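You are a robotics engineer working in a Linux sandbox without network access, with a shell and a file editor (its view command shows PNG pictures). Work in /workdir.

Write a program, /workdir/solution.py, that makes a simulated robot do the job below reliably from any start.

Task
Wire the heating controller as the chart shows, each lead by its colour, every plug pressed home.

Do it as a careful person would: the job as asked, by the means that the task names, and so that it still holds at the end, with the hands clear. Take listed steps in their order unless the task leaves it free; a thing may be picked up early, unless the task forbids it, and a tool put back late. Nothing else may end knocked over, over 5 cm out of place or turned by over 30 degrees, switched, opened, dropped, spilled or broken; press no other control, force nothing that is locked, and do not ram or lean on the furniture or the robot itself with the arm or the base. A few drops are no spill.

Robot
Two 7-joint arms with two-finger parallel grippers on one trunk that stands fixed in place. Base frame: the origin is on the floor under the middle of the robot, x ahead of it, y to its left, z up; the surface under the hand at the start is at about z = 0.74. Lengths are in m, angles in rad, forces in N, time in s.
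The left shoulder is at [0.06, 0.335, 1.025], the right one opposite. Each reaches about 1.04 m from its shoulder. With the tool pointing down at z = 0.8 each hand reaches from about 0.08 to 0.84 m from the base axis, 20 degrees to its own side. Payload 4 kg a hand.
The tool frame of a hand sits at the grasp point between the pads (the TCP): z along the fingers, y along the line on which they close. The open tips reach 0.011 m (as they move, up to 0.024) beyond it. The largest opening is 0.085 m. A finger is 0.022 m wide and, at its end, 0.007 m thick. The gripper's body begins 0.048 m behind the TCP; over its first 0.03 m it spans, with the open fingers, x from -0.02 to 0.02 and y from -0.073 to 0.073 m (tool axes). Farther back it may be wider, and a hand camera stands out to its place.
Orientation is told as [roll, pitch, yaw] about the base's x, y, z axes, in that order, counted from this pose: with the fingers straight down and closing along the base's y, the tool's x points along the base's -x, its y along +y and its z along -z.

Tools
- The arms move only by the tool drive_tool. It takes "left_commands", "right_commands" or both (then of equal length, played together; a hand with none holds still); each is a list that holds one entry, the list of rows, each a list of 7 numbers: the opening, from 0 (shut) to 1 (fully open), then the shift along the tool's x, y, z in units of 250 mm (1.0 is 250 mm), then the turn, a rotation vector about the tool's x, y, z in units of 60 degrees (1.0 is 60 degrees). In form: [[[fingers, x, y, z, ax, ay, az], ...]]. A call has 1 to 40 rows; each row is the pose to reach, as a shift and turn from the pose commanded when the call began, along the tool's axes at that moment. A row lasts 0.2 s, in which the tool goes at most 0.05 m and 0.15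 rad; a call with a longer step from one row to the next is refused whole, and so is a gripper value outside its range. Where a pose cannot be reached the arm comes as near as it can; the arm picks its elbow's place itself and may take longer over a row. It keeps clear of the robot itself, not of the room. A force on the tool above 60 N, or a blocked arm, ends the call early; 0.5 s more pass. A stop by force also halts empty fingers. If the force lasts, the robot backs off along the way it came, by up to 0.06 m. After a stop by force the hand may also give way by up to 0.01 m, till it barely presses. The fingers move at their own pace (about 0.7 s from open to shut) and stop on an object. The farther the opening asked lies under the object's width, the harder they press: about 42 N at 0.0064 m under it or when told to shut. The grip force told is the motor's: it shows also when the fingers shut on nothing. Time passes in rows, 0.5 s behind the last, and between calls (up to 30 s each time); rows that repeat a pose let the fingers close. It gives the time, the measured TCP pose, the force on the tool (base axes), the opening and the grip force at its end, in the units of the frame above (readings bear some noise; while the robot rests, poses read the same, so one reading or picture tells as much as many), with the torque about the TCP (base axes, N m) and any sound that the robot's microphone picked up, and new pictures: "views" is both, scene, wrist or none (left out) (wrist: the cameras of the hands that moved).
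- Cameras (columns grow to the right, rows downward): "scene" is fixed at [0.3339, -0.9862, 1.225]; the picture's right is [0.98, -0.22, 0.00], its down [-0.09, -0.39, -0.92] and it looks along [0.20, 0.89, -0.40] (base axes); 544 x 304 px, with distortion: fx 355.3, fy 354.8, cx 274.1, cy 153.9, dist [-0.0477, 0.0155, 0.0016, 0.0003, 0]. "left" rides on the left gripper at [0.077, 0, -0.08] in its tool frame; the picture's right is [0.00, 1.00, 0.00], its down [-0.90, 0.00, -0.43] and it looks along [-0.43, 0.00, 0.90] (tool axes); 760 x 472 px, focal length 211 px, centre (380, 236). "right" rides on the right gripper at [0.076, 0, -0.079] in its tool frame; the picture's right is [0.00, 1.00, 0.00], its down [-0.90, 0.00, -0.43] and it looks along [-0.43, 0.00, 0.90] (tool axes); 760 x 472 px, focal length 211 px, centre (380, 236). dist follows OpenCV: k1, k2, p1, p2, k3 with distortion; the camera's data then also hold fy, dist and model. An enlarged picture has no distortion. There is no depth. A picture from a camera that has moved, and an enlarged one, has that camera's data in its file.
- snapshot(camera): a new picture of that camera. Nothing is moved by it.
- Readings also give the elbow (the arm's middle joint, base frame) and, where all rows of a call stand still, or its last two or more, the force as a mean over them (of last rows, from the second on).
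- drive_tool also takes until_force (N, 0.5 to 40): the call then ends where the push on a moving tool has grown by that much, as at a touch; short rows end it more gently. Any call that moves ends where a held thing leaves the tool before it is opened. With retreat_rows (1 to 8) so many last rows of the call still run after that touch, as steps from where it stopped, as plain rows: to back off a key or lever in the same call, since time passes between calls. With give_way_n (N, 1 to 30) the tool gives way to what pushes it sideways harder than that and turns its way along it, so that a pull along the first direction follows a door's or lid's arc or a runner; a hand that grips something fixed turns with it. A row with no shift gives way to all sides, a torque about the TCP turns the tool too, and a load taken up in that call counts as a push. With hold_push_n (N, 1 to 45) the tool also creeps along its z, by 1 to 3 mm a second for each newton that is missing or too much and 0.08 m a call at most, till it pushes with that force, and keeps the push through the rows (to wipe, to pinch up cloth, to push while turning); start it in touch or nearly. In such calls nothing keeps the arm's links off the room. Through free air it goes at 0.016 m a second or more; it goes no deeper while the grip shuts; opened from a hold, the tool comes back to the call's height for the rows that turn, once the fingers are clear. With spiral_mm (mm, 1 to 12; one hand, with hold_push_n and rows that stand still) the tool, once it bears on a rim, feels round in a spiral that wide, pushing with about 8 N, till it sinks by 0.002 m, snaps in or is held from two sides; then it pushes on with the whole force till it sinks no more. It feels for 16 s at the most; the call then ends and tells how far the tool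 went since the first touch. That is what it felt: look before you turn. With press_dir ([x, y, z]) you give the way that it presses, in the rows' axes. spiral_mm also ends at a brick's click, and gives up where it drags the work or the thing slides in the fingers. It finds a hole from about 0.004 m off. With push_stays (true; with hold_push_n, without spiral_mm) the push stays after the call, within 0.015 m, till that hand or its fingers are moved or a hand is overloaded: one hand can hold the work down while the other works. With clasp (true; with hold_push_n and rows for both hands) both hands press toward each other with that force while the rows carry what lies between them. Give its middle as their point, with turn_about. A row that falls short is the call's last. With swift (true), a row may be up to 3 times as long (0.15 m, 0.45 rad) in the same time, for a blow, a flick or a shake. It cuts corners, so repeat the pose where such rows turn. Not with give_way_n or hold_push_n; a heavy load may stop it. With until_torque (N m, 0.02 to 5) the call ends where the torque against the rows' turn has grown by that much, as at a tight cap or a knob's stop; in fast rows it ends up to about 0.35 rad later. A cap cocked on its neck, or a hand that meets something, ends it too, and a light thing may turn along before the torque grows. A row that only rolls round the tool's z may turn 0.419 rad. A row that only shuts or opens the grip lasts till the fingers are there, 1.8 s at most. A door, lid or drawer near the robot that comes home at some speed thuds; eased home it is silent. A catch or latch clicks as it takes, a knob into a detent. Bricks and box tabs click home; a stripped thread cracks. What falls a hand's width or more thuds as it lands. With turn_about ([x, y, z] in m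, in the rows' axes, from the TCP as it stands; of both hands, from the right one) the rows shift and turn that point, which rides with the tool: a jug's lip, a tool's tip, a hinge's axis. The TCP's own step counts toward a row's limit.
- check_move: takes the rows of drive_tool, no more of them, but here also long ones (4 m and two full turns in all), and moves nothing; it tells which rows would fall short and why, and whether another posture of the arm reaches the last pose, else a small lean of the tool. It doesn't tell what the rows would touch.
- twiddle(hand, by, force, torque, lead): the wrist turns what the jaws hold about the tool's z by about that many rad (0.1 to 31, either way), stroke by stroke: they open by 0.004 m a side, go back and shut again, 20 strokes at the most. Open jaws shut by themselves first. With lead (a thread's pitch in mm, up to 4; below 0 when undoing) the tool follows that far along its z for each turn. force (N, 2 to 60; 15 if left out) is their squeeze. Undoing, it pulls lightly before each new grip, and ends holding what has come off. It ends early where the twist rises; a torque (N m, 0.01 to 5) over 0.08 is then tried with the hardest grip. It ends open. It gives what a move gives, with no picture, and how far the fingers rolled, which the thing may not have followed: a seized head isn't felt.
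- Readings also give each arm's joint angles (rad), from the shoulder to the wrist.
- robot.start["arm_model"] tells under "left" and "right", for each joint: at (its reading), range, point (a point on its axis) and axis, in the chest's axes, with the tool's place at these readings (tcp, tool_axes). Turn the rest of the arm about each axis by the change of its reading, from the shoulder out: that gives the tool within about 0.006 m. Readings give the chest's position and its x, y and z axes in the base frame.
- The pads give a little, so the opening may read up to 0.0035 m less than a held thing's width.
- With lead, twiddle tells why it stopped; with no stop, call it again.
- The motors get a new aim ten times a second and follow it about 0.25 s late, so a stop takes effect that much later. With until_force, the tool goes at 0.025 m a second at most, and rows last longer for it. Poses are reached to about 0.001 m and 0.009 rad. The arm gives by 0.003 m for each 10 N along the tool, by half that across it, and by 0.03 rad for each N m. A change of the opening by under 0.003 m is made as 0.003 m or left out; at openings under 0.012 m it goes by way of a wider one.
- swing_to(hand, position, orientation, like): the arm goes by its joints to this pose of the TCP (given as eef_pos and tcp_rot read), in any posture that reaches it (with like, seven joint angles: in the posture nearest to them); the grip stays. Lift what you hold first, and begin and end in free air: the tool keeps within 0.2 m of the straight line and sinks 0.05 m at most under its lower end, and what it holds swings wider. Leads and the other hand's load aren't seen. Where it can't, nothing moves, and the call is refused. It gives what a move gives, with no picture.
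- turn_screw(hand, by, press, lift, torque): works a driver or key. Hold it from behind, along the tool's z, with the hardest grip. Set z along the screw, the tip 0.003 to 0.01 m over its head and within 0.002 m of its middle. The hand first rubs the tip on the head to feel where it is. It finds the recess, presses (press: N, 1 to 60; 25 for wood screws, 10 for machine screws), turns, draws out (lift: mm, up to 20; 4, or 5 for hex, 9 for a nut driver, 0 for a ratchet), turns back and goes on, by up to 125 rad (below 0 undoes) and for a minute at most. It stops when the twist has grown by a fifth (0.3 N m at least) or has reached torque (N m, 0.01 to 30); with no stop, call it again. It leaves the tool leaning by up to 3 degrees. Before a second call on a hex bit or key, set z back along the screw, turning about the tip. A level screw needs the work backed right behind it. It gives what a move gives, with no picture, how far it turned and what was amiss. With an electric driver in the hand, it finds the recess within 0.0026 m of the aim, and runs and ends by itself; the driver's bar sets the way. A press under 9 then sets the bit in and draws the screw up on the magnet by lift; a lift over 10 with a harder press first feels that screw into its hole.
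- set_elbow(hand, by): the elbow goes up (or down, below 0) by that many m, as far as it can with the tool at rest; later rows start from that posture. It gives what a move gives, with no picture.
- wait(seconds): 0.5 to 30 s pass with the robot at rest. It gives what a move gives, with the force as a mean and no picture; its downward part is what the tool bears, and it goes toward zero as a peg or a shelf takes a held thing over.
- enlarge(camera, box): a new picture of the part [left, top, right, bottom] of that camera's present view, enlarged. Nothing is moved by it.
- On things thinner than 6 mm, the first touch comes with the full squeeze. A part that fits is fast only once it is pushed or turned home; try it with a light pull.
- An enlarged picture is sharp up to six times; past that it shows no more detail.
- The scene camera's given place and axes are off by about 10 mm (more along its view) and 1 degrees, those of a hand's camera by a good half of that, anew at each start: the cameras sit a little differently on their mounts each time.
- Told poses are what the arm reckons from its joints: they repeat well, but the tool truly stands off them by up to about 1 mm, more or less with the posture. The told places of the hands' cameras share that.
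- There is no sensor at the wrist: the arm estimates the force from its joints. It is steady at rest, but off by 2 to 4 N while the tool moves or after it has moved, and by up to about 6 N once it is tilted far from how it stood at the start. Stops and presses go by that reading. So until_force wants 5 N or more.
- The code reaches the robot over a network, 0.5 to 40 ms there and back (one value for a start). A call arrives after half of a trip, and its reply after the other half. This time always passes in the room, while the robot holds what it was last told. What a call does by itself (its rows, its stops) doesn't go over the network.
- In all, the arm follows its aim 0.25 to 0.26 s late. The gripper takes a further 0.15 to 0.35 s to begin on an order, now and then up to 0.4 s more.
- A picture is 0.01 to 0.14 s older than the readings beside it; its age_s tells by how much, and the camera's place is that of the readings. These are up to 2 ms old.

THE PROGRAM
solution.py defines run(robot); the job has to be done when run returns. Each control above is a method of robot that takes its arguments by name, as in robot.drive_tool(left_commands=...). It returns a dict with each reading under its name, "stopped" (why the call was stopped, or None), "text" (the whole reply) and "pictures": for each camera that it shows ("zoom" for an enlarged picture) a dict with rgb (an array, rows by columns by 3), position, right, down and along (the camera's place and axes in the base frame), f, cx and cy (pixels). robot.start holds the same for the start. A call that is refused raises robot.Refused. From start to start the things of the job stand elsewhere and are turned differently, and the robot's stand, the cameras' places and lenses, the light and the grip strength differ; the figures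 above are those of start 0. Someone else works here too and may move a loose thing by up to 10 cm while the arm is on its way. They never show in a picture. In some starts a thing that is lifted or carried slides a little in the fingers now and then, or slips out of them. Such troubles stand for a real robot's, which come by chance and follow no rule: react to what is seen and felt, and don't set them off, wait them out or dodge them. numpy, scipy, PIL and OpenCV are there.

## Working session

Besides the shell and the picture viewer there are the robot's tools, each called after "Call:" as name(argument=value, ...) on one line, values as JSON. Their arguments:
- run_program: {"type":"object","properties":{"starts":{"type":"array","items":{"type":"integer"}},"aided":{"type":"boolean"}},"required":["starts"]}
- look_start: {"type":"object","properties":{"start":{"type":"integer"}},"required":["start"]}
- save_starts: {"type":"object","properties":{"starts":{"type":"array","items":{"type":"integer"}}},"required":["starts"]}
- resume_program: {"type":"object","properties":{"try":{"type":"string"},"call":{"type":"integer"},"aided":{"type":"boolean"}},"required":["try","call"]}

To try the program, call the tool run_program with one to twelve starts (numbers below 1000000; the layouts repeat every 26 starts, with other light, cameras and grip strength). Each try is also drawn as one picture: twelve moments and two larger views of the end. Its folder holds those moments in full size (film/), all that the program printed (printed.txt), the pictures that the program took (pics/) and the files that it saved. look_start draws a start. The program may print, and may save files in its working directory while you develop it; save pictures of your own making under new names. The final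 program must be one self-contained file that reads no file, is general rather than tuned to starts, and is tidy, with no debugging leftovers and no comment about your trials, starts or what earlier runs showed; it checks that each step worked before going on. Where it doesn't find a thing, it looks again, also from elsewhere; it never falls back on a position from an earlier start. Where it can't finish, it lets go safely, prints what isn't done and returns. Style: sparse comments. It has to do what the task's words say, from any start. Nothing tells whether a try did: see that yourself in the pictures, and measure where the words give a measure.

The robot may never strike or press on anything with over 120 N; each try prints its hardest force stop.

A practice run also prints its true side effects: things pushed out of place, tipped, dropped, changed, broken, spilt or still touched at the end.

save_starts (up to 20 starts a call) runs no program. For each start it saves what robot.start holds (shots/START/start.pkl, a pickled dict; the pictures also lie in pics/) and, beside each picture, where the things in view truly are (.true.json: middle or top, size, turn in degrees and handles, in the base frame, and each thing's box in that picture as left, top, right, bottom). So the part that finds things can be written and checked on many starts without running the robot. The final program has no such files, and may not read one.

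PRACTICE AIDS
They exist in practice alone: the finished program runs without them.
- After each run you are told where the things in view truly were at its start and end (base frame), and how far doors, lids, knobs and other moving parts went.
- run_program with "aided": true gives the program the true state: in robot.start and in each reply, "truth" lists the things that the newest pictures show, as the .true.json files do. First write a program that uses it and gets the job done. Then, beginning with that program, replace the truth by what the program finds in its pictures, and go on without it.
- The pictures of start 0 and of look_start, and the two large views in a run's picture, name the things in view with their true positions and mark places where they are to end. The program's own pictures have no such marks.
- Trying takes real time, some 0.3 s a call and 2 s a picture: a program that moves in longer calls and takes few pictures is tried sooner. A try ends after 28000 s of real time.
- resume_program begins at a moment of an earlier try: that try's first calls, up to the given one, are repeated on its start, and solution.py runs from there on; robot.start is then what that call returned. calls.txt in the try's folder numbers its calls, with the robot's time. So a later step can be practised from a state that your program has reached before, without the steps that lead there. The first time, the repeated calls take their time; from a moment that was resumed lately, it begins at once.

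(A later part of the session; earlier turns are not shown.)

```bash
cd /workdir && cmp solution.py tmp/solution_044.py && wc solution.py && ls runs | tail -14 && ls runs/044_start81486
```

```text
 1422  8082 71291 solution.py
043_start81270
043_start90015
044_start81324
044_start81351
044_start81378
044_start81405
044_start81432
044_start81459
044_start81486
044_start81513
044_start81540
044_start81567
044_start81594
044_start81621
calls.txt
film
film.png
pics
printed.txt
solution.py
```

View /workdir/runs/044_start81486/film.png

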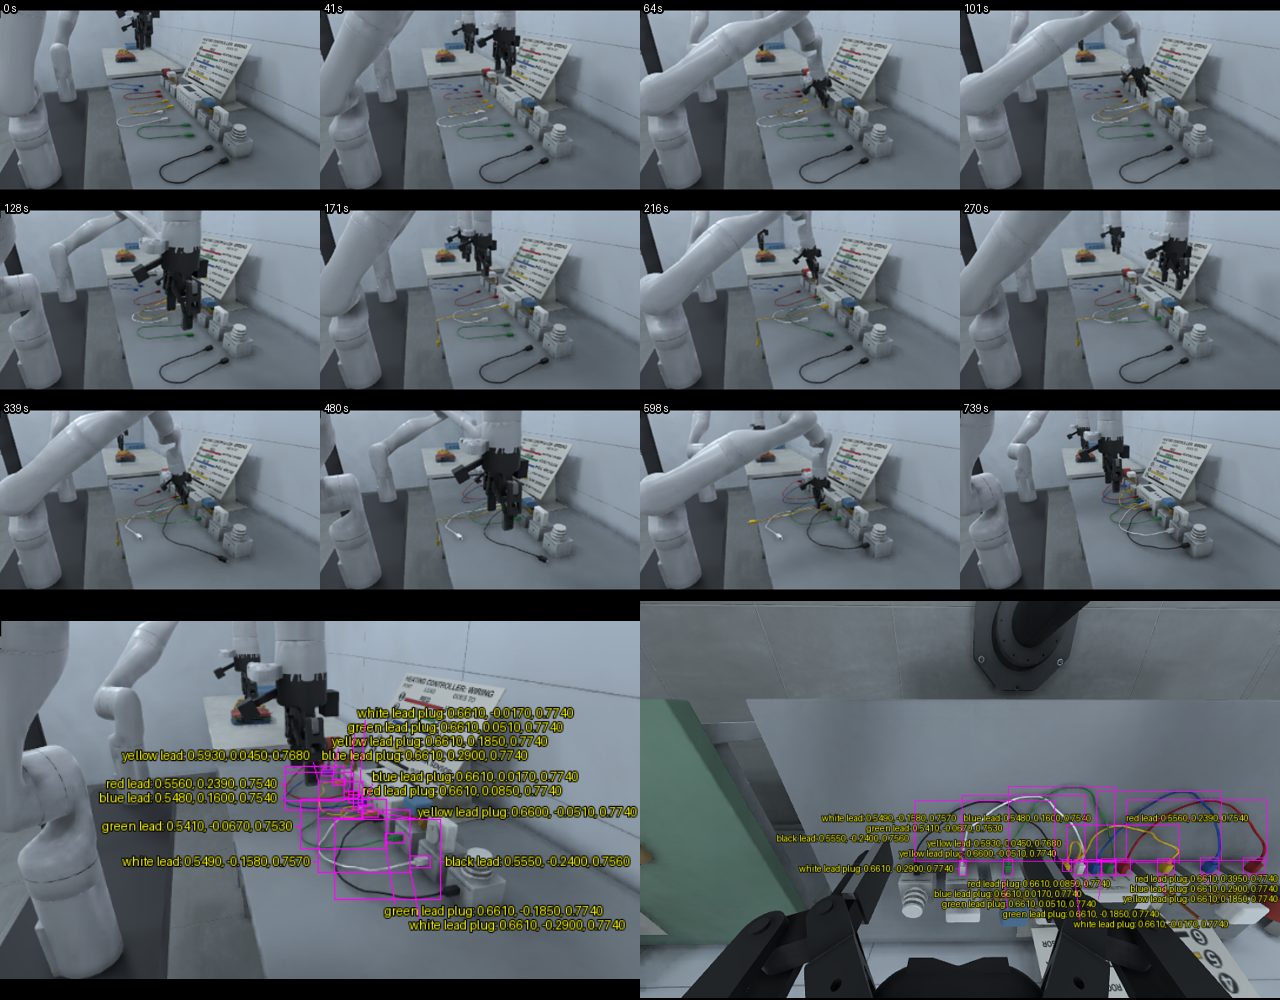

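```bash
cd /workdir && sed -n 1,480p solution.py
```

```text
"""Wires the heating controller: finds the sockets and the plugs with the hand cameras and presses each plug home."""
import collections
import itertools
from dataclasses import dataclass, replace

import cv2
import numpy as np
from scipy.optimize import least_squares, minimize
from scipy.spatial import cKDTree
from scipy.spatial.transform import Rotation
from scipy.stats import theilslopes

# The row from the robot's left to its right: each socket's distance from the controller's middle.
SOCKETS = {
    "heating pump": 0.395, "hall valve": 0.290, "tank sensor": 0.185,
    "port 1": 0.085, "port 2": 0.051, "port 3": 0.017, "port 4": -0.017, "port 5": -0.051, "port 6": -0.085,
    "study valve": -0.185, "room thermostat": -0.290, "outdoor sensor": -0.395,
}
CHART = {
    "red": ("port 1", "heating pump"),
    "green": ("port 2", "study valve"),
    "blue": ("port 3", "hall valve"),
    "white": ("port 4", "room thermostat"),
    "yellow": ("port 5", "tank sensor"),
    "black": ("port 6", "outdoor sensor"),
}
SIDES = np.array(list(SOCKETS.values()))
COLOUR_AT = {socket: colour for colour, ends in CHART.items() for socket in ends}
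# Hue in degrees and strength of each coloured lead against the grey table.
HUES = {"red": (27, 0.8), "yellow": (82, 0.9), "green": (165, 0.42), "blue": (244, 0.63)}

TABLE_Z = 0.74
TABLE_DEPTH = 0.35  # Before the row of sockets.
TABLE_HALF_WIDTH = 0.62
SOCKET_HEIGHT = 0.034
HOLE_RADIUS = 0.003

# A plug in its own frame: origin in the middle of the body, x toward the pin.
HALF_WIDTH = 0.0075
HALF_LENGTH = 0.014
EDGE_RADIUS = 0.0025
PIN_TIP = 0.023
BOOT_END = -0.026
BOOT_RADII = (0.004, 0.003)
CORD_RADIUS = 0.002
CORD_LENGTH = 0.435
LYING_Z = TABLE_Z + HALF_WIDTH
RAISED_REACH = 0.11  # So far from a plug in its socket the cord hangs above the table.

FULL_OPENING = 0.085
FINGER_REACH = 0.0245
FINGER_HALF = 0.011
HANDS = {"left": 1, "right": -1}
# Joint angles with the elbow up and out, and room for the first and the last joint to turn either way.
WORK_POSTURE = [-0.8, 0.4, -1.3, 1.8, -2.7, -1.2, -0.6]
UP = np.array([0.0, 0.0, 1.0])
TOOL_DOWN = np.diag([-1.0, 1.0, -1.0])
rad = np.radians


class Trouble(Exception):
    """A step did not work; the text tells which."""


class Blocked(Trouble):
    """A plug cannot be taken where it lies."""


class Moved(Trouble):
    """A plug is not where it lay, so it has to be looked for again."""


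def turn(vector):
    return Rotation.from_rotvec(vector).as_matrix()


def turn_of(axes):
    return Rotation.from_matrix(axes).as_rotvec()


def facing(yaw, pitch=0.0):
    """Axes whose x points along yaw, raised by pitch."""
    cy, sy, cp, sp = np.cos(yaw), np.sin(yaw), np.cos(pitch), np.sin(pitch)
    return np.array([[cy * cp, -sy, -cy * sp], [sy * cp, cy, -sy * sp], [sp, 0.0, cp]])


def wrap(angle):
    return (angle + np.pi) % (2 * np.pi) - np.pi


def polyline(corners, step):
    """Points about a step apart on the line through these corners."""
    corners = np.asarray(corners)
    along = np.r_[0, np.cumsum(np.linalg.norm(np.diff(corners, axis=0), axis=1))]
    return np.column_stack([np.interp(np.arange(0, along[-1], step), along, values) for values in corners.T])


@dataclass
class Pose:
    p: np.ndarray
    R: np.ndarray

    def __matmul__(self, other):
        return Pose(self.p + self.R @ other.p, self.R @ other.R)

    def inverse(self):
        return Pose(-self.R.T @ self.p, self.R.T)

    def point(self, local):
        return self.p + np.asarray(local) @ self.R.T

    def local(self, points):
        return (np.asarray(points) - self.p) @ self.R

    def shifted(self, by):
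        return Pose(self.p + by, self.R)

    @property
    def yaw(self):
        return np.arctan2(self.R[1, 0], self.R[0, 0])


def tool_at(position, yaw=0.0, tilt=0.0):
    """A hand pointing down, leaning back by tilt, its camera behind it as seen along yaw."""
    return Pose(np.array(position, float), facing(yaw, tilt) @ TOOL_DOWN)


@dataclass
class View:
    rgb: np.ndarray
    camera: Pose
    f: float
    middle: np.ndarray

    @classmethod
    def of(cls, picture, mount=np.zeros(6)):
        """A camera's picture, its pose corrected by the error of the mount."""
        axes = np.column_stack([picture["right"], picture["down"], picture["along"]])
        camera = Pose(np.array(picture["position"], float), axes)
        return cls(picture["rgb"], camera, picture["f"], np.array([picture["cx"], picture["cy"]]) - 0.5).mounted(mount)

    def mounted(self, mount):
        return replace(self, camera=self.camera @ Pose(mount[:3], turn(mount[3:])))

    def depth(self, points):
        return self.camera.local(points)[..., 2]

    def project(self, points):
        local = self.camera.local(points)
        return self.middle + self.f * local[..., :2] / np.maximum(local[..., 2:], 1e-3)

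    def cast(self, pixels, z):
        flat = (np.asarray(pixels, float) - self.middle) / self.f
        rays = np.concatenate([flat, np.ones_like(flat[..., :1])], -1) @ self.camera.R.T
        return self.camera.p + rays * (z - self.camera.p[2]) / np.minimum(rays[..., 2:], -1e-3)

    def shows(self, points, margin=0):
        pixels = self.project(points)
        size = np.array(self.rgb.shape[1::-1])
        return ((pixels >= margin) & (pixels <= size - 1 - margin)).all(-1) & (self.depth(points) > 0.02)


def sample(image, pixels):
    flat = np.asarray(pixels, np.float32).reshape(-1, 2)
    grid = np.resize(flat, (-(-len(flat) // 256), 256, 2))
    values = cv2.remap(image, grid, None, cv2.INTER_LINEAR, borderMode=cv2.BORDER_REPLICATE)
    return values.reshape((-1,) + image.shape[2:])[:len(flat)].reshape(np.shape(pixels)[:-1] + image.shape[2:])


class Rig:
    """The robot's two arms and hand cameras."""

    def __init__(self, robot):
        self.robot = robot
        self.reading = dict(robot.start)
        self.aim = {hand: self.pose(hand) for hand in HANDS}
        self.opening = {hand: self.width(hand) for hand in HANDS}
        self.mount = {hand: np.zeros(6) for hand in HANDS}
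        self.lens = {}
        for hand in HANDS:
            view = View.of(robot.start["pictures"][hand])
            self.lens[hand] = replace(view, camera=self.pose(hand).inverse() @ view.camera)
        self.sounds = ""

    def pose(self, hand):
        axes = Rotation.from_euler("xyz", self.reading[hand + "_tcp_rot"]).as_matrix() @ TOOL_DOWN
        return Pose(np.array(self.reading[hand + "_eef_pos"], float), axes)

    def width(self, hand):
        return self.reading[hand + "_width"]

    @staticmethod
    def pose_row(pose, opening):
        return np.r_[np.clip(opening / FULL_OPENING, 0, 1), pose.p / 0.25, turn_of(pose.R) / rad(60)].tolist()

    @staticmethod
    def steps(start, path, step):
        poses = []
        for goal in path:
            twist = turn_of(start.R.T @ goal.R)
            count = np.linalg.norm(goal.p - start.p) / step, np.linalg.norm(twist) / min(0.13, 5 * step)
            count = int(max(1, *np.ceil(count)))
            parts = np.arange(1, count + 1) / count
            poses += [Pose(start.p + part * (goal.p - start.p), start.R @ turn(part * twist)) for part in parts]
            start = goal
        return poses

    def drive(self, paths, step=0.045, dwell=0, touching=False, **options):
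        """Moves the hands through their poses. Returns why that was stopped, or None.

        In touch the arm lags behind its aim, so the aim is carried on; in free air it is taken from the readings.
        """
        left = {hand: self.steps(self.aim[hand], path, step) for hand, path in paths.items()}
        total = max(map(len, left.values())) + dwell
        left = {hand: poses + poses[-1:] * (total - len(poses)) for hand, poses in left.items()}
        while total:
            rows = {hand: [self.pose_row(self.aim[hand].inverse() @ pose, self.opening[hand]) for pose in poses[:40]]
                    for hand, poses in left.items()}
            turned = np.max([np.linalg.norm(np.array(own)[:, 4:], axis=1) for own in rows.values()], 0)
            count = max(1, int(np.cumprod(turned < 2.5).sum()))
            commands = {hand + "_commands": [own[:count]] for hand, own in rows.items()}
            reply = self.robot.drive_tool(**commands, **options)
            self.reading.update(reply)
            self.sounds += " " + str(reply.get("heard") or "")
            total -= count
            for hand, poses in left.items():
                carried = not reply["stopped"] and (touching or total)
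                self.aim[hand] = poses[count - 1] if carried else self.pose(hand)
                del poses[:count]
            if reply["stopped"]:
                return reply["stopped"]
        return None

    def move(self, hand, *path, **options):
        return self.drive({hand: path}, **options)

    def reaches(self, paths):
        """Whether the hands can go through these poses; nothing moves."""
        count = max(map(len, paths.values()))
        arguments = {}
        for hand, path in paths.items():
            poses = [self.aim[hand].inverse() @ pose for pose in [*path, *path[-1:] * (count - len(path))]]
            arguments[hand + "_commands"] = [[self.pose_row(pose, self.opening[hand]) for pose in poses]]
        try:
            return "every row is in reach" in self.robot.check_move(**arguments)
        except self.robot.Refused:
            return False

    def take_posture(self, hand):
        """Swings the arm into the posture for the work; where that is refused, it is tried from another place."""
        for x, y, z in ((0.42, 0.3, 1.0), (0.45, 0.4, 1.05), (0.45, 0.2, 1.05)):
            self.move(hand, tool_at([x, y * HANDS[hand], z]), dwell=1)
            try:
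                reply = self.robot.swing_to(hand=hand, position=self.reading[hand + "_eef_pos"],
                                            orientation=self.reading[hand + "_tcp_rot"], like=WORK_POSTURE)
            except self.robot.Refused:
                continue
            self.reading.update(reply)
            self.aim[hand] = self.pose(hand)
            return

    def relax(self, hand):
        """Takes the push off a hand that is in touch."""
        self.move(hand, self.pose(hand), step=0.004, touching=True)

    def grip(self, hand, opening):
        self.opening[hand] = opening
        return self.move(hand, self.aim[hand], touching=True, dwell=1)

    def view_from(self, hand, tool):
        """What the hand's camera would take in from that pose."""
        return replace(self.lens[hand], camera=tool @ self.lens[hand].camera).mounted(self.mount[hand])

    def look(self, hand, zoom, point=None, place=(0.5, 0.5), corrected=True):
        """An enlarged picture round a point, or else round a place given as parts of the whole picture."""
        whole = self.view_from(hand, self.pose(hand))
        size = np.array(whole.rgb.shape[1::-1])
        middle = size * place if point is None else whole.project(point)
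        extent = np.round(size / zoom)
        corner = np.clip(np.round(middle - extent / 2), 0, size - extent)
        reply = self.robot.enlarge(camera=hand, box=[int(v) for v in (*corner, *(corner + extent))])
        return View.of(reply["pictures"]["zoom"], self.mount[hand] * corrected)


def dark_spots(view, distance):
    """Column, row and strength of the spots of about a hole's size that are brighter all round."""
    grey = view.rgb.astype(np.float32).mean(2)
    level = np.log(grey + 8)
    smooth = cv2.GaussianBlur(level, (0, 0), 0.7)
    radii = HOLE_RADIUS * view.f / distance * np.array([0.5, 0.7, 1.0, 1.4])
    reaches = np.round(1.9 * radii + 1.5).astype(int)
    scores = []
    for radius, reach in zip(radii, reaches):
        ring = cv2.circle(np.zeros((2 * reach + 1,) * 2, np.uint8), (reach, reach), reach, 1)
        scores.append(cv2.erode(smooth, ring) - cv2.GaussianBlur(level, (0, 0), 0.55 * radius))
    score, scale = np.max(scores, 0), np.argmax(scores, 0)
    peaks = (score == cv2.dilate(score, np.ones((2 * reaches[1] + 1,) * 2))) & (score > 0.25)
    spots = []
    for v, u in zip(*np.nonzero(peaks)):
        reach = reaches[scale[v, u]]
        patch = grey[max(v - reach, 0):v + reach + 1, max(u - reach, 0):u + reach + 1]
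        if patch.shape != (2 * reach + 1,) * 2:
            continue
        dv, du = np.mgrid[-reach:reach + 1, -reach:reach + 1]
        away = np.hypot(du, dv)
        round_it = np.median(patch[np.abs(away - reach + 0.75) < 0.75])
        weight = np.clip(0.7 * round_it + 0.3 * patch.min() - patch, 0, None) * (away <= reach)
        if weight.sum() > 0:
            spots.append([u + np.average(du, weights=weight), v + np.average(dv, weights=weight), score[v, u]])
    return np.array(spots).reshape(-1, 3)


def match_row(places, strengths):
    """Picks the row of sockets out of spots cast onto its level: {socket's index: spot's index}."""
    best, best_score = {}, 0.0
    ports = np.abs(SIDES) < 0.1
    span = np.ptp(SIDES[ports])
    for first, last in itertools.permutations(range(len(places)), 2):
        across = (places[first] - places[last]) / span
        if not (0.82 < np.linalg.norm(across) < 1.2 and across[1] > 0.8 * np.linalg.norm(across)):
            continue
        expected = (places[first] + places[last]) / 2 + SIDES[:, None] * across
        misses = np.linalg.norm(expected[:, None] - places, axis=2)
        near = misses.min(1) < np.where(ports, 0.003, 0.003 + 0.03 * np.abs(SIDES))
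        score = strengths[misses.argmin(1)[near]].sum()
        if near[ports].all() and near[~ports].any() and score > best_score:
            best, best_score = {k: misses[k].argmin() for k in np.flatnonzero(near)}, score
    return best


def match_holes(view, spots, holes):
    """Pairs the spots with holes whose places are known but for a small common shift."""
    shown = np.flatnonzero(view.shows(holes))
    if not len(spots) or not len(shown):
        return {}
    misses = (spots[:, :2] - view.project(holes[shown])[:, None]) * (view.depth(holes[shown]) / view.f)[:, None, None]
    best, best_score = {}, 0.0
    for shift in misses[np.linalg.norm(misses, axis=2) < 0.016]:
        left = np.linalg.norm(misses - shift, axis=2)
        near = left.min(1) < 0.004
        score = (spots[left.argmin(1)[near], 2] ** 2).sum() * (1 - 20 * np.linalg.norm(shift))
        if near.sum() > 1 and score > best_score:
            best, best_score = {shown[k]: left[k].argmin() for k in np.flatnonzero(near)}, score
    return best


class Survey:
    """Finds the row of sockets, and from several views of it how the hand cameras sit on their mounts."""

    def __init__(self, rig):
        self.rig = rig
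        self.sightings = []
        self.row = None

    @staticmethod
    def holes(row):
        return row.point(np.outer(SIDES, [0, 1, 0]))

    def note(self, hand, view, pairs):
        if pairs:
            self.sightings.append((hand, view, np.array(list(pairs)), np.array(list(pairs.values()))))

    def adjust(self):
        """Fits the row and both mounts to all sightings. Returns each hand's typical miss in m."""
        def misses(values):
            holes = self.holes(Pose(values[:3], facing(values[3])))
            mounts = dict(zip(HANDS, values[4:].reshape(2, 6)))
            for hand, view, which, pixels in self.sightings:
                view = view.mounted(mounts[hand])
                yield hand, (view.project(holes[which]) - pixels) * view.depth(holes[which])[:, None] / view.f

        def residuals(values):
            height = (values[2:3] - TABLE_Z - SOCKET_HEIGHT) / 0.0004
            mounts = values[4:] / np.tile([0.008] * 3 + [0.012] * 3, 2)
            return np.concatenate([miss.ravel() / 0.0003 for _, miss in misses(values)] + [height, mounts])

        guess = np.r_[self.row.p, self.row.yaw, self.rig.mount["left"], self.rig.mount["right"]]
        values = least_squares(residuals, guess, loss="soft_l1", x_scale=0.01).x
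        self.row = Pose(values[:3], facing(values[3]))
        self.rig.mount = dict(zip(HANDS, values[4:].reshape(2, 6)))
        found = list(misses(values))
        return {hand: np.median([np.abs(miss).mean() for own, miss in found if own == hand] or [1.0]) for hand in HANDS}

    def search(self, hand):
        views = [self.rig.look(hand, 2, place=(across, 0.42), corrected=False) for across in (0.3, 0.7)]
        level = TABLE_Z + SOCKET_HEIGHT
        spots = []
        for view in views:
            for u, v, strength in dark_spots(view, 0.3):
                place = view.cast([u, v], level)
                if 0.45 < place[0] < 0.95 and abs(place[1]) < 0.8:
                    spots.append((view, (u, v), place, strength))
        spots = sorted(spots, key=lambda spot: -spot[3])[:90]
        places = np.array([spot[2] for spot in spots]).reshape(-1, 3)
        pairs = match_row(places, np.array([spot[3] for spot in spots]))
        if not pairs:
            return False
        for view in views:
            self.note(hand, view, {k: spots[i][1] for k, i in pairs.items() if spots[i][0] is view})
        across, middle = np.polyfit(SIDES[list(pairs)], places[list(pairs.values())], 1)
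        self.row = self.row or Pose(middle, facing(np.arctan2(-across[0], across[1])))
        return True

    def sight(self, hand, side):
        target = self.row.point([0, side, 0])
        view = self.rig.look(hand, 1.8, target, corrected=False)
        spots = dark_spots(view, view.depth(target))
        pairs = match_holes(view.mounted(self.rig.mount[hand]), spots, self.holes(self.row))
        self.note(hand, view, {k: spots[i, :2] for k, i in pairs.items()})
        return len(pairs) > 1

    def refine(self):
        """Views the row from several sides. Returns whether the views agree."""
        self.adjust()
        stations = [(0.17, 0.10, 0, 35, 0.17), (0.15, 0.09, 35, 25, 0.21), (0.22, 0.09, -22, 25, 0.18),
                    (0.16, 0.08, 0, 8, 0.16), (0.14, 0.13, 0, 25, 0.14), (0.13, 0.10, 25, 15, 0.18),
                    (0.25, 0.10, -15, 30, 0.2), (0.24, 0.09, 0, 20, 0.24)]
        good = dict.fromkeys(HANDS, 0)
        for side, height, yaw, tilt, target in stations:
            self.rig.drive({hand: [self.row @ tool_at([-0.09, side * sign, height], rad(yaw) * sign, rad(tilt))]
                            for hand, sign in HANDS.items()}, dwell=2)
            for hand, sign in HANDS.items():
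                good[hand] += self.sight(hand, target * sign)
            miss = self.adjust()
            if min(good.values()) >= 4 and max(miss.values()) < 0.0005:
                return True
        return False

    def run(self):
        rig = self.rig
        rig.opening = dict.fromkeys(HANDS, FULL_OPENING)
        for x, y, z in ((0.5, 0, 0.95), (0.55, 0.13, 0.93), (0.55, -0.13, 0.93), (0.45, 0, 0.9), (0.58, 0, 0.97)):
            self.sightings, self.row = [], None
            rig.mount = {hand: np.zeros(6) for hand in HANDS}
            rig.drive({hand: [tool_at([x, y + 0.15 * sign, z], 0, rad(35))] for hand, sign in HANDS.items()}, dwell=1)
            if any([self.search(hand) for hand in HANDS]) and self.refine():
                return self.row
        raise Trouble("the row of sockets was not found")


def ring(x, radius):
    return np.array([[x, radius * np.cos(a), radius * np.sin(a)] for a in np.arange(16) * np.pi / 8])


def rounded_body():
    ways = np.array([way for way in itertools.product((0, 1), repeat=3) if any(way)], float)
    ways /= np.linalg.norm(ways, axis=1)[:, None]
    corner = [HALF_LENGTH, 0.96 * HALF_WIDTH, HALF_WIDTH] + EDGE_RADIUS * (ways - 1)
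    return np.vstack([corner * signs for signs in itertools.product((-1, 1), repeat=3)])


# The convex parts of a plug that have the lead's colour.
BODY = rounded_body()
BOOT = np.vstack([ring(-HALF_LENGTH, BOOT_RADII[0]), ring(BOOT_END, BOOT_RADII[1])])
STUB = np.vstack([ring(BOOT_END, CORD_RADIUS), ring(BOOT_END - 0.008, CORD_RADIUS)])


@dataclass(eq=False)
class Plug:
    colour: str
    pose: Pose
    quality: float = 1.0


def overlap(one, other):
    """By how much two lying plugs would reach into each other."""
    along = np.outer([-0.024, -0.017, -0.007, 0, 0.007], [1, 0, 0])
    radii = np.array([BOOT_RADII[1], BOOT_RADII[0], *[HALF_WIDTH] * 3])
    apart = np.linalg.norm(one.point(along)[:, None] - other.point(along), axis=2)
    return max(0.0, np.max(radii[:, None] + radii - apart))


def distinct(plugs):
    kept = []
    for plug in sorted(plugs, key=lambda plug: -plug.quality):
        if all(overlap(plug.pose, other.pose) < 0.005 for other in kept):
            kept.append(plug)
    return kept
```

```bash
cd /workdir && cat runs/044_start81486/printed.txt | head -60; ls runs/044_start81486/pics | tail -20; ls runs/044_start81486/film
```

```text
yellow plug, tank sensor: the plug is under a cord
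white plug, room thermostat: its cord runs under another lead
black plug, outdoor sensor: no hand can take the plug where it lies
yellow plug, tank sensor: the plug is not to be seen
yellow plug, tank sensor: the plug is not to be seen
All twelve plugs are home.
549_zoom.json
549_zoom.png
550_zoom.json
550_zoom.png
552_zoom.json
552_zoom.png
553_zoom.json
553_zoom.png
554_zoom.json
554_zoom.png
555_zoom.json
555_zoom.png
556_zoom.json
556_zoom.png
557_zoom.json
557_zoom.png
558_zoom.json
558_zoom.png
559_zoom.json
559_zoom.png
00_0s.png
01_41s.png
02_64s.png
03_101s.png
04_128s.png
05_171s.png
06_216s.png
07_270s.png
08_339s.png
09_480s.png
10_598s.png
11_739s.png
```

```bash
cd /workdir && sed -n 480,960p solution.py
```

```text
def colour_shares(rgb, backdrop):
    """For each lead's colour, how far each pixel has it, from 0 to 1; "dark" is black that is too deep for a shadow."""
    ratio = np.log(rgb.astype(np.float32) + 10) - np.log(np.asarray(backdrop, np.float32) + 10)
    red, green, blue = np.moveaxis(ratio, -1, 0)
    tint = (red - green) / 2 ** 0.5 + 1j * (red + green - 2 * blue) / 6 ** 0.5
    shares = {}
    for colour, (hue, strength) in HUES.items():
        own = tint * np.exp(-1j * rad(hue))
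        shares[colour] = (own.real - np.clip(2 * np.abs(own.imag) - 0.4 * own.real, 0, None)) / strength
    light = ratio.mean(-1)
    plain = np.clip(2 - np.abs(tint) / 0.11, 0, 1)
    headroom = np.clip(np.log(260 / (np.mean(backdrop, -1) + 10)), 0.1, 0.3)
    shares["white"] = np.minimum(light / headroom, 1) * plain
    shares["black"] = np.minimum((-light - 0.4) / 0.3, 1) * plain
    shares["dark"] = np.minimum((-light - 0.6) / 0.2, 1) * plain
    return {colour: np.clip(share, 0, 1).astype(np.float32) for colour, share in shares.items()}


class TableMap:
    """A picture of the table before the row, redrawn as from straight above and split by colour."""

    def __init__(self, view, row, scale):
        self.row, self.scale = row, scale
        height, width = view.rgb.shape[:2]
        corners = row.local(view.cast([[0, 0], [width, 0], [0, height], [width, height]], LYING_Z))[:, :2]
        low = np.maximum(corners.min(0), [-TABLE_DEPTH, -TABLE_HALF_WIDTH])
        high = np.maximum(np.minimum(corners.max(0), [0.0, TABLE_HALF_WIDTH]), low + 0.02)
        camera = Pose(view.camera.p, row.R @ [[0, -1, 0], [-1, 0, 0], [0, 0, -1]])
        self.view = View(None, camera, (view.camera.p[2] - LYING_Z) / scale, np.zeros(2))
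        self.view.middle = -self.view.project(row.point([*high, LYING_Z - row.p[2]]))
        rows, columns = ((high - low) / scale).astype(int)
        self.places = np.float32(self.view.cast(np.dstack(np.meshgrid(np.arange(columns), np.arange(rows))), LYING_Z))
        self.view.rgb = sample(view.rgb, view.project(self.places))
        self.valid = view.shows(self.places) & (row.local(self.places)[..., 0] < -0.008)
        shares = colour_shares(cv2.GaussianBlur(self.view.rgb, (0, 0), 0.7), self.backdrop())
        self.shares = {colour: shares[colour] * self.valid for colour in CHART}
        self.masks = {colour: self.long_parts((shares["dark" if colour == "black" else colour] > 0.6) & self.valid)
                      for colour in CHART}

    def disc(self, radius):
        return cv2.getStructuringElement(cv2.MORPH_ELLIPSE, (2 * round(radius / self.scale) + 1,) * 2)

    def backdrop(self):
        """The bare table's colour at each pixel."""
        rgb = self.view.rgb.astype(np.float32)
        step = max(1, round(0.003 / self.scale))
        small, valid = rgb[::step, ::step], self.valid[::step, ::step]
        table = np.broadcast_to(np.median(small[valid], 0) if valid.any() else 128.0, small.shape)
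        for limit in (0.35, 0.2, 0.12):
            ratio = np.log((small + 10) / (table + 10))
            bare = (valid & (np.abs(ratio).max(2) < limit) & (np.ptp(ratio, axis=2) < 0.15)).astype(np.float32)
            spread = 0.03 / (step * self.scale)
            total, weight = (cv2.GaussianBlur(part, (0, 0), spread) for part in (small * bare[..., None], bare))
            table = (total + 1e-3 * table) / (weight[..., None] + 1e-3)
        return cv2.resize(table.astype(np.float32), rgb.shape[1::-1])

    def long_parts(self, mask):
        _, labels, stats, _ = cv2.connectedComponentsWithStats(mask.astype(np.uint8))
        return mask & (np.hypot(stats[:, 2], stats[:, 3]) * self.scale > 0.02)[labels]

    def other_leads(self, colour):
        return np.uint8(np.any([mask for name, mask in self.masks.items() if name != colour], 0))

    def outline(self, pose, corner, shape):
        mask = np.zeros(shape, np.uint8)
        for points in (BODY, BOOT, STUB):
            pixels = (self.view.project(pose.point(points)) - corner - 0.25) * 16
            cv2.fillConvexPoly(mask, cv2.convexHull(pixels.astype(np.int32)), 255, cv2.LINE_8, 4)
        return mask

    def covered_by(self, pose, margin):
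        return cv2.dilate(self.outline(pose, 0, self.valid.shape), self.disc(margin)) > 0

    def leave_out(self, plug):
        self.shares[plug.colour][self.covered_by(plug.pose, 0.004)] = 0

    def window(self, image, place, reach):
        """The part of an image round a place on the table, and the pixel at its corner."""
        half = int(reach / self.scale)
        corner = np.round(self.view.project(place)) - half
        return cv2.warpAffine(image, np.column_stack([np.eye(2), -corner]), (2 * half + 1,) * 2), corner

    def cord_support(self, colour, unhidden, pose):
        """How clearly a cord of that colour leaves a plug there, from 0 to 1."""
        along = np.arange(0.002, 0.04, 0.002)
        bends = np.linspace(-0.9, 0.9, 13)[:, None] * (0.3 + along / 0.04)
        steps = -0.002 * np.stack([np.cos(bends), np.sin(bends), 0 * bends], -1)
        line = [BOOT_END, 0, 0] + np.cumsum(steps, 1)
        aside = 2.75 * np.cross(steps, UP)
        pixels = self.view.project(pose.point([line, line + aside, line - aside]))
        middle, left, right = sample(self.shares[colour], pixels)
        seen = sample(unhidden, pixels[0])
        ridge = np.clip(1.3 * (middle - np.minimum(left, right)), 0, 1)
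        return np.max(((ridge * seen).sum(1) + 1.5) / (seen.sum(1) + 3))

    def filled(self, gain, pose):
        """How well the gain fills the outline of a plug, from -1 to 1."""
        part, corner = self.window(gain, pose.p, 0.04)
        return cv2.mean(part, self.outline(pose, corner, part.shape))[0]

    def guesses(self, gain):
        """The lying poses, a few for each heading, that fit the thick patches of a colour."""
        thick = cv2.GaussianBlur(np.clip(gain, -0.5, 1), (0, 0), 0.004 / self.scale)
        for _ in range(4):
            _, peak, _, (column, row) = cv2.minMaxLoc(thick)
            if peak < 0.3:
                return
            cv2.circle(thick, (column, row), int(0.02 / self.scale), 0, -1)
            place = self.places[row, column]
            wide, wide_corner = self.window(gain, place, 0.06)
            part, corner = self.window(gain, place, 0.04)
            for yaw in rad(np.arange(0, 360, 12)):
                outline = self.outline(Pose(place, facing(yaw)), corner, part.shape)
                fills = cv2.matchTemplate(wide, np.float32(outline / outline.sum()), cv2.TM_CCORR)
                for _ in range(3):
                    _, fill, _, pixel = cv2.minMaxLoc(fills)
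                    cv2.circle(fills, pixel, int(0.007 / self.scale), 0, -1)
                    if fill > 0.4 * peak:
                        shift = pixel + wide_corner - corner
                        yield Pose(self.view.cast(shift + [column, row], LYING_Z), facing(yaw)), fill

    def refined(self, gain, pose):
        part, corner = self.window(gain, pose.p, 0.05)

        def moved(values):
            return Pose(pose.p + [values[0] * 0.001, values[1] * 0.001, 0], facing(pose.yaw + values[2] / 25))

        def loss(values):
            return -cv2.mean(part, self.outline(moved(values), corner, part.shape))[0] + 0.001 * values @ values

        return moved(minimize(loss, np.zeros(3), method="Nelder-Mead", options={
            "initial_simplex": np.vstack([np.zeros(3), 1.5 * np.eye(3)]), "xatol": 0.1, "fatol": np.inf}).x)

    def plugs(self, colour):
        """The two likeliest loose plugs of that colour, as far as there are any."""
        unhidden = np.float32(self.valid & (cv2.dilate(self.other_leads(colour), self.disc(0.001)) == 0))
        gain = (2 * self.shares[colour] - 1) * unhidden

        def rated(pose, fill):
            return Plug(colour, pose, fill * (0.3 + 0.7 * self.cord_support(colour, unhidden, pose)))

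        def worth(pair):
            return sum(plug.quality for plug in pair) - 0.1 * overlap(*(plug.pose for plug in pair)) / 0.002

        options = sorted(itertools.starmap(rated, self.guesses(gain)), key=lambda plug: -plug.quality)
        options = [plug for plug in options[:60] if plug.quality > 0.15]
        pairs = [(one, other) for one in options[:12] for other in options if overlap(one.pose, other.pose) < 0.004]
        chosen = max(pairs, key=worth, default=options[:1])
        found = []
        for plug in chosen:
            rest = gain.copy()
            for other in set(chosen) - {plug}:
                rest[self.covered_by(other.pose, 0) & ~self.covered_by(plug.pose, 0)] = -0.5
            pose = self.refined(rest, plug.pose)
            found.append(rated(pose, self.filled(rest, pose)))
        return [plug for plug in found if plug.quality > 0.2]

    def strangers(self, plug, radius=0.0):
        """Points of the cords and other plugs that are thicker than that radius, in this plug's frame."""
        masks = {**self.masks, plug.colour: self.masks[plug.colour] & ~self.covered_by(plug.pose, 0.004)}
        thick = [cv2.morphologyEx(np.uint8(mask), cv2.MORPH_OPEN, self.disc(radius)) for mask in masks.values()]
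        return plug.pose.local(self.places[np.any(thick, 0)])

    def cord_from(self, plug, length):
        """Follows the cord back from a plug, under other cords too; the points are 5 mm apart."""
        points, heading = [plug.pose.point([BOOT_END, 0, 0])], plug.pose.yaw + np.pi
        layers = np.float32(np.dstack([self.masks[plug.colour], self.other_leads(plug.colour)]))
        layers = cv2.GaussianBlur(layers, (0, 0), 0.0012 / self.scale)
        bends = rad(np.arange(-30, 31, 3))
        hidden = 0
        while 0.005 * len(points) < length and hidden < 12:
            ways = np.column_stack([np.cos(heading + bends), np.sin(heading + bends), 0 * bends])
            ahead = points[-1] + ways[:, None] * np.linspace(0.004, 0.016, 5)[:, None]
            own, others = (sample(layers, self.view.project(ahead)) * self.view.shows(ahead)[..., None]).mean(1).T
            best = np.argmax(own + 0.25 * others - 0.4 * bends ** 2)
            if own[best] + 0.4 * others[best] < 0.12:
                break
            hidden = hidden + 1 if own[best] < 0.12 else 0
            heading += bends[best]
            points.append(points[-1] + 0.005 * ways[best])
        return np.array(points[:len(points) - hidden])

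    def leads_on(self, plug, cord):
        """The other leads that lie on a plug or its cord, each with how far behind the boot it first does so."""
        line = polyline([plug.pose.point([HALF_LENGTH - 0.003, 0, 0]), *cord], 0.001)
        aside = np.cross(np.gradient(line, axis=0), UP)
        own = sample(self.shares[plug.colour], self.view.project([line - 1.3 * aside, line, line + 1.3 * aside]))
        leads = {}
        for colour, mask in self.masks.items():
            hides = (own.max(0) < 0.5) & (sample(np.float32(mask), self.view.project(line)) > 0.5)
            if colour != plug.colour and hides.sum() > 1:
                first = np.argmax(hides)
                leads[colour] = 0.001 * (first + np.argmin([*hides[first:], False]) + 3) - HALF_LENGTH + BOOT_END
        return leads


def plug_edges(view, pose):
    """Points on the edges that a plug shows from behind, with their outward normals, both in the plug's frame."""
    eye = pose.local(view.camera.p)
    points, normals, nearer = [], [], []
    for part in (STUB, BOOT, BODY):
        flat = view.project(pose.point(part)).astype(np.float32)
        loop = cv2.convexHull(flat, returnPoints=False).ravel()
        loop = np.r_[loop, loop[0]]
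        along = np.r_[0, np.cumsum(np.linalg.norm(np.diff(flat[loop], axis=0), axis=1))]
        marks = np.arange(0, along[-1], 0.0006 * view.f / view.depth(pose.p))
        line = np.column_stack([np.interp(marks, along, values) for values in part[loop].T])
        outward = np.cross(np.gradient(line, axis=0), line - eye)
        outward *= (np.sign(np.sum(outward * (line - part.mean(0)), 1)) / np.linalg.norm(outward, axis=1))[:, None]
        shown = np.array([all(cv2.pointPolygonTest(hull, pixel, False) < 0 for hull in nearer)
                          for pixel in view.project(pose.point(line)).tolist()])
        shown &= line[:, 0] > BOOT_END - 0.003
        points.append(line[shown])
        normals.append(outward[shown])
        nearer.append(flat[loop])
    return np.vstack(points), np.vstack(normals)


class EdgeFit:
    """Fits a plug's pose to the edges in a close picture.

    Offsets from the expected pose are rows of x, y, z in mm and yaw, pitch in degrees, about a pivot on its axis.
    """

    def __init__(self, view, colour, expected, pivot=0.0):
        self.view, self.colour, self.expected = view, colour, expected
        self.pivot = np.array([pivot, 0.0, 0.0])
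        self.pixel = view.depth(expected.p) / view.f
        rgb = cv2.GaussianBlur(view.rgb.astype(np.float32), (0, 0), 1.0)
        light = np.log(rgb.mean(2) + 10)
        tints = rgb.reshape(-1, 3)[::7] + 10
        tints = tints / tints.mean(1, keepdims=True)
        neutral = 128 * np.median(tints[np.ptp(tints, axis=1) <= np.percentile(np.ptp(tints, axis=1), 60)], 0)
        self.layers = np.dstack([light, colour_shares(rgb, neutral)[colour]]).astype(np.float32)

    def placed(self, offsets):
        axes = Rotation.from_euler("yz", offsets[..., [4, 3]] * [-1, 1], degrees=True).as_matrix()
        origin = offsets[..., :3] * 0.001 + self.pivot - axes @ self.pivot
        return self.expected.point(origin), self.expected.R @ axes

    def scores(self, offsets, edges, layers, reach):
        origins, axes = self.placed(offsets)
        sides = np.vstack([edges[0] - reach * edges[1], edges[0] + reach * edges[1]])
        values = sample(layers, self.view.project(origins[:, None] + sides @ axes.transpose(0, 2, 1)))
        light, share = np.moveaxis(np.subtract(*np.split(values, 2, axis=1)), 2, 0)
        if self.colour in HUES:
            evidence = 0.7 * np.tanh(share / 0.5) + 0.3 * np.tanh(np.abs(light) / 0.25)
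        else:
            light = light if self.colour == "white" else -light
            evidence = np.tanh(np.maximum(light, -0.4 * light) / 0.25)
        weights = 0.4 + np.abs(edges[1][:, [0, 2]]).max(1)
        return evidence @ weights / weights.sum()

    def best(self, guesses, spread):
        """The best pose near any of the guesses, with its offsets and its score; spread is the offsets' usual size."""
        def penalty(offsets):
            return 0.012 * np.log1p((offsets / spread) ** 2).sum(-1)

        coarse = cv2.GaussianBlur(self.layers, (0, 0), 0.0003 / self.pixel)
        fine = cv2.GaussianBlur(self.layers, (0, 0), 0.00012 / self.pixel)
        ranked = []
        for pitch in np.unique(guesses[:, 4]):
            group = guesses[guesses[:, 4] == pitch]
            edges = plug_edges(self.view, Pose(*self.placed(group.mean(0))))
            scores = self.scores(group, edges, coarse, 0.0005) - penalty(group)
            ranked += [(scores[k], group[k]) for k in np.argsort(-scores)[:1]]
        results = []
        for _, offsets in sorted(ranked, key=lambda entry: -entry[0])[:4]:
            for layers, reach, size in ((coarse, 0.0005, 1.0), (fine, 0.00025, 0.5)):
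                edges = plug_edges(self.view, Pose(*self.placed(offsets)))
                simplex = offsets + np.vstack([np.zeros(5), np.diag([1, 0.5, 1, 1, 2]) * size])
                result = minimize(lambda v: penalty(v) - self.scores(v[None], edges, layers, reach)[0], offsets,
                                  method="Nelder-Mead",
                                  options={"initial_simplex": simplex, "xatol": 0.05, "fatol": 1e-3})
                offsets = result.x
            results.append((-result.fun, offsets))
        score, offsets = max(results, key=lambda result: result[0])
        return Pose(*self.placed(offsets)), offsets, score + penalty(offsets)


def held_plug(view, colour, expected):
    """Where the plug is between the fingers: it may have slid and turned in their plane."""
    sight = expected.local(view.camera.p) * [1, 0, 1]
    sight /= np.linalg.norm(sight)
    across = np.cross(sight, [0, 1, 0])
    guesses = np.array([[*(a * across + d * sight + [0, y, 0]), 0, pitch] for pitch in range(-24, 25, 3)
                        for a in np.arange(-8, 8.1, 0.5) for d in range(-8, 9, 2) for y in (-0.6, 0, 0.6)])
    return EdgeFit(view, colour, expected).best(guesses, np.array([1.0, 0.5, 0.7, 0.5, 1.5]))


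def gaps(points, others):
    """Each point's level distance to the nearest of the others."""
    if not len(others):
        return np.ones(len(points))
    return cKDTree(np.asarray(others)[:, :2]).query(np.asarray(points)[:, :2])[0]


def nearness(points, others, reach, sharpness=3):
    """From 1 where the two touch to 0 where they are much farther apart than reach."""
    return 1 / (1 + (gaps(points, others).min() / reach) ** sharpness)


class Scene:
    """What lies on the table: the loose plug meant for each socket, its cord, and the leads on top of that."""

    def __init__(self, maps, homes):
        self.maps, self.homes = maps, homes
        sides = [(table, table.row.local(table.places)[..., 1] * sign > -0.01) for table, sign in zip(maps, (1, -1))]
        self.points = {colour: np.vstack([table.places[table.masks[colour] & side] for table, side in sides])
                       for colour in CHART}
        self.plugs, self.views, self.cords, self.on_top, self.routes = {}, {}, {}, {}, {}

    def add(self, socket, plug, table, cord):
        home = self.homes[socket]
        self.plugs[socket], self.views[socket], self.cords[socket] = plug, table.view, cord
        self.on_top[socket] = table.leads_on(plug, cord)
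        self.routes[socket] = polyline([plug.pose.p, home.point([-0.05, 0, 0]), home.p], 0.003)

    def add_seen(self, socket, plug):
        table = min(self.maps, key=lambda table: gaps([plug.pose.p], [table.view.camera.p])[0])
        self.add(socket, plug, table, table.cord_from(plug, 0.25))

    def add_unseen(self, socket, partner):
        """Follows the cord from the lead's other plug and supposes the missing one beyond where it ends."""
        traces = [(table, table.cord_from(partner, CORD_LENGTH)) for table in self.maps]
        table, cord = max(traces, key=lambda trace: len(trace[1]))
        if len(cord) >= 10:
            cord = table.view.cast(table.view.project(cord[::-1]), LYING_Z)
            onward = facing(np.arctan2(*(cord[0] - cord[3])[1::-1]))
            boot = cord[0] + (CORD_LENGTH - 0.005 * (len(cord) - 1)) * onward[:, 0]
            plug = Plug(partner.colour, Pose(boot - BOOT_END * onward[:, 0], onward), 0.0)
            self.add(socket, plug, table, polyline([boot, *cord], 0.005))

    def snags(self, socket, reach=0.1):
        """The leads on top, up to so far behind the plug, that it would hook or drag along on its way."""
        return {colour: behind for colour, behind in self.on_top[socket].items()
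                if behind < (reach if gaps(self.routes[socket], self.points[colour]).min() < 0.005 else 0.012)}


def cord_line(left, right):
    """About how a cord lies between a lead's left and right plug."""
    ends = [plug.point([[BOOT_END, 0, 0], [BOOT_END - 0.05, 0, 0]])[:, :2] for plug in (left, right)]
    chord = ends[1][0] - ends[0][0]
    aside = np.array([chord[1], -chord[0]]) / (np.linalg.norm(chord) + 1e-9)
    t = np.linspace(0, 1, 60)[:, None]
    blend = np.array([1, 4, 6, 4, 1]) * t ** np.arange(5) * (1 - t) ** np.arange(5)[::-1]
    for bulge in np.arange(0, 0.6, 0.01):
        line = blend @ np.vstack([ends[0], ends[0][0] + chord / 2 + bulge * aside, ends[1][::-1]])
        if np.linalg.norm(np.diff(line, axis=0), axis=1).sum() > CORD_LENGTH:
            break
    return line


class Planner:
    """Orders the loose plugs so that as few as possible are under or beside a cord when their turn comes."""

    def __init__(self, scene, failures):
        self.scene, self.homes, self.failures = scene, scene.homes, failures
        self.covers = {}
        self.rests = {frozenset(): 0.0}

    def place(self, socket, loose):
        return self.scene.plugs[socket].pose if socket in loose else self.homes[socket]

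    def cover(self, socket, colour, loose):
        """The trouble that a lead, with these of its plugs still loose, gives in wiring a socket."""
        scene = self.scene
        body = scene.plugs[socket].pose.point(np.outer([-0.016, -0.005, 0.005, 0.016], [1, 0, 0]))
        ends = sorted(CHART[colour], key=SOCKETS.get, reverse=True)
        line = cord_line(*(self.place(end, loose) for end in ends))
        raised = line[gaps(line, [self.homes[end].p for end in ends if end not in loose]) < RAISED_REACH]
        cost = 2 * nearness(body, raised, 0.027, 6)
        cost += sum(0.7 * nearness(body, [scene.plugs[end].pose.p], 0.024, 6) for end in loose - {socket})
        if colour == COLOUR_AT[socket]:
            return cost + (len(loose) == 1) * nearness(body, np.split(line, 2)[socket == ends[0]], 0.028)
        if loose != set(ends) & set(scene.plugs):
            cord = scene.cords[socket]
            hooked = np.mean([nearness(cord[:count], line, 0.015) for count in (10, 24, 40)])
            hooked *= nearness(scene.routes[socket], line, 0.012)
            return cost + max(nearness(np.vstack([body, cord[:2]]), line, 0.022), hooked)
        if colour in scene.snags(socket):
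            return cost + 1 + 0.2 * len(loose)
        if colour in scene.on_top[socket]:
            cost += 0.12 * len(loose) + sum(colour in scene.snags(socket, reach) for reach in (0.15, 0.25)) / 3
        return cost + 0.4 * nearness(body, scene.points[colour], 0.011, 4)

    def cost(self, socket, loose):
        """The trouble of wiring this socket now and the other loose ones after it."""
        cost = 0.0
        for colour, ends in CHART.items():
            state = socket, colour, loose.intersection(ends)
            if state not in self.covers:
                self.covers[state] = self.cover(*state)
            cost += self.covers[state]
        for partner in loose.intersection(CHART[COLOUR_AT[socket]]) - {socket}:
            cost += 0.8 * np.linalg.norm(self.homes[socket].p - self.scene.plugs[socket].pose.p)
            cost += 6 * max(0, np.linalg.norm(self.homes[socket].p - self.scene.plugs[partner].pose.p) - 0.3)
        rest = loose - {socket}
        if rest not in self.rests:
            self.rests[rest] = min(self.cost(following, rest) for following in rest)
        return cost + 1.01 * self.rests[rest]

    def next_socket(self):
        loose = frozenset(self.scene.plugs)
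        return min(sorted(loose), key=lambda socket: self.cost(socket, loose) + 0.3 * self.failures[socket] ** 2)


def pinch_at(place, yaw, tilt, clearance):
    """The hand's pose with its fingertips that far over the table, either side of a place."""
    tool = tool_at([*place[:2], TABLE_Z + clearance + FINGER_HALF * np.sin(tilt)], yaw, tilt)
    return tool.shifted(-FINGER_REACH * tool.R[:, 2])


def level_hold(tilt, clearance, ahead=0.0):
    """The pose in the hand of a plug that lay flat and was taken so far ahead of its middle."""
    return pinch_at([ahead, 0], 0, tilt, clearance).inverse() @ Pose(LYING_Z * UP, np.eye(3))


def within(points, ahead, aside):
    """The points in a range along x and a range to either side of it."""
    x, y = points[:, 0], np.abs(points[:, 1])
    return points[(x > ahead[0]) & (x < ahead[1]) & (y >= aside[0]) & (y < aside[1])]


def any_within(points, ahead, aside):
    return len(within(points, ahead, aside)) > 15


def hand_for(y):
    return "left" if y > 0 else "right"


def other_than(hand):
    return "right" if hand == "left" else "left"


class Job:
    PLUG_OPENING = 0.021
    CORD_OPENING = 0.013
    TILTS = rad([15, 25, 30])
    CARRY_Z = TABLE_Z + 0.07
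    STAND_OFF = 0.022
    # The rim of the fingers, their links, the gripper's body and its camera, in the tool frame.
    HAND = np.array([[x, y * side, z] for side in (-1, 1) for x, y, z in (
        (-0.011, 0.019, 0.0245), (0.011, 0.019, 0.0245), (-0.014, 0.05, -0.015), (0.014, 0.05, -0.015),
        (-0.02, 0.07, -0.05), (0.02, 0.07, -0.05), (-0.045, 0.04, -0.1), (0.105, 0.045, -0.07))])

    def __init__(self, rig):
        self.rig = rig
        self.row = None
        self.seated = set()
        self.unsure = set()
        self.felt_home = set()
        self.failures = collections.Counter()
        self.vain_tugs = []

    def home(self, socket, out=0.0):
        """A plug's pose in that socket, or so far out of it."""
        return self.row @ Pose(np.array([-HALF_LENGTH - out, SOCKETS[socket], 0.0]), np.eye(3))

    def clear_of_row(self, tool):
        x, _, z = self.row.local(tool.point(self.HAND)).T
        return bool(np.all(x < np.where(z < 0.09, 0.001, 0.06)))

    def parked(self, hand):
        return tool_at([0.42, 0.52 * HANDS[hand], 1.0])

    def can_go(self, hand, *path):
        rig, other = self.rig, other_than(hand)
        paths = {hand: [rig.aim[hand], *path], other: [self.parked(other)]}
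        return all(map(self.clear_of_row, path)) and rig.reaches(paths)

    def hand_to_go(self, y, *path):
        """A hand that can go through these poses, by choice the one on the side of y, or None."""
        near = hand_for(y)
        return next((hand for hand in (near, other_than(near)) if self.can_go(hand, *path)), None)

    def approach(self, hand, pose, opening=PLUG_OPENING):
        """Takes one hand over its work and the other out of the way."""
        rig, other = self.rig, other_than(hand)
```

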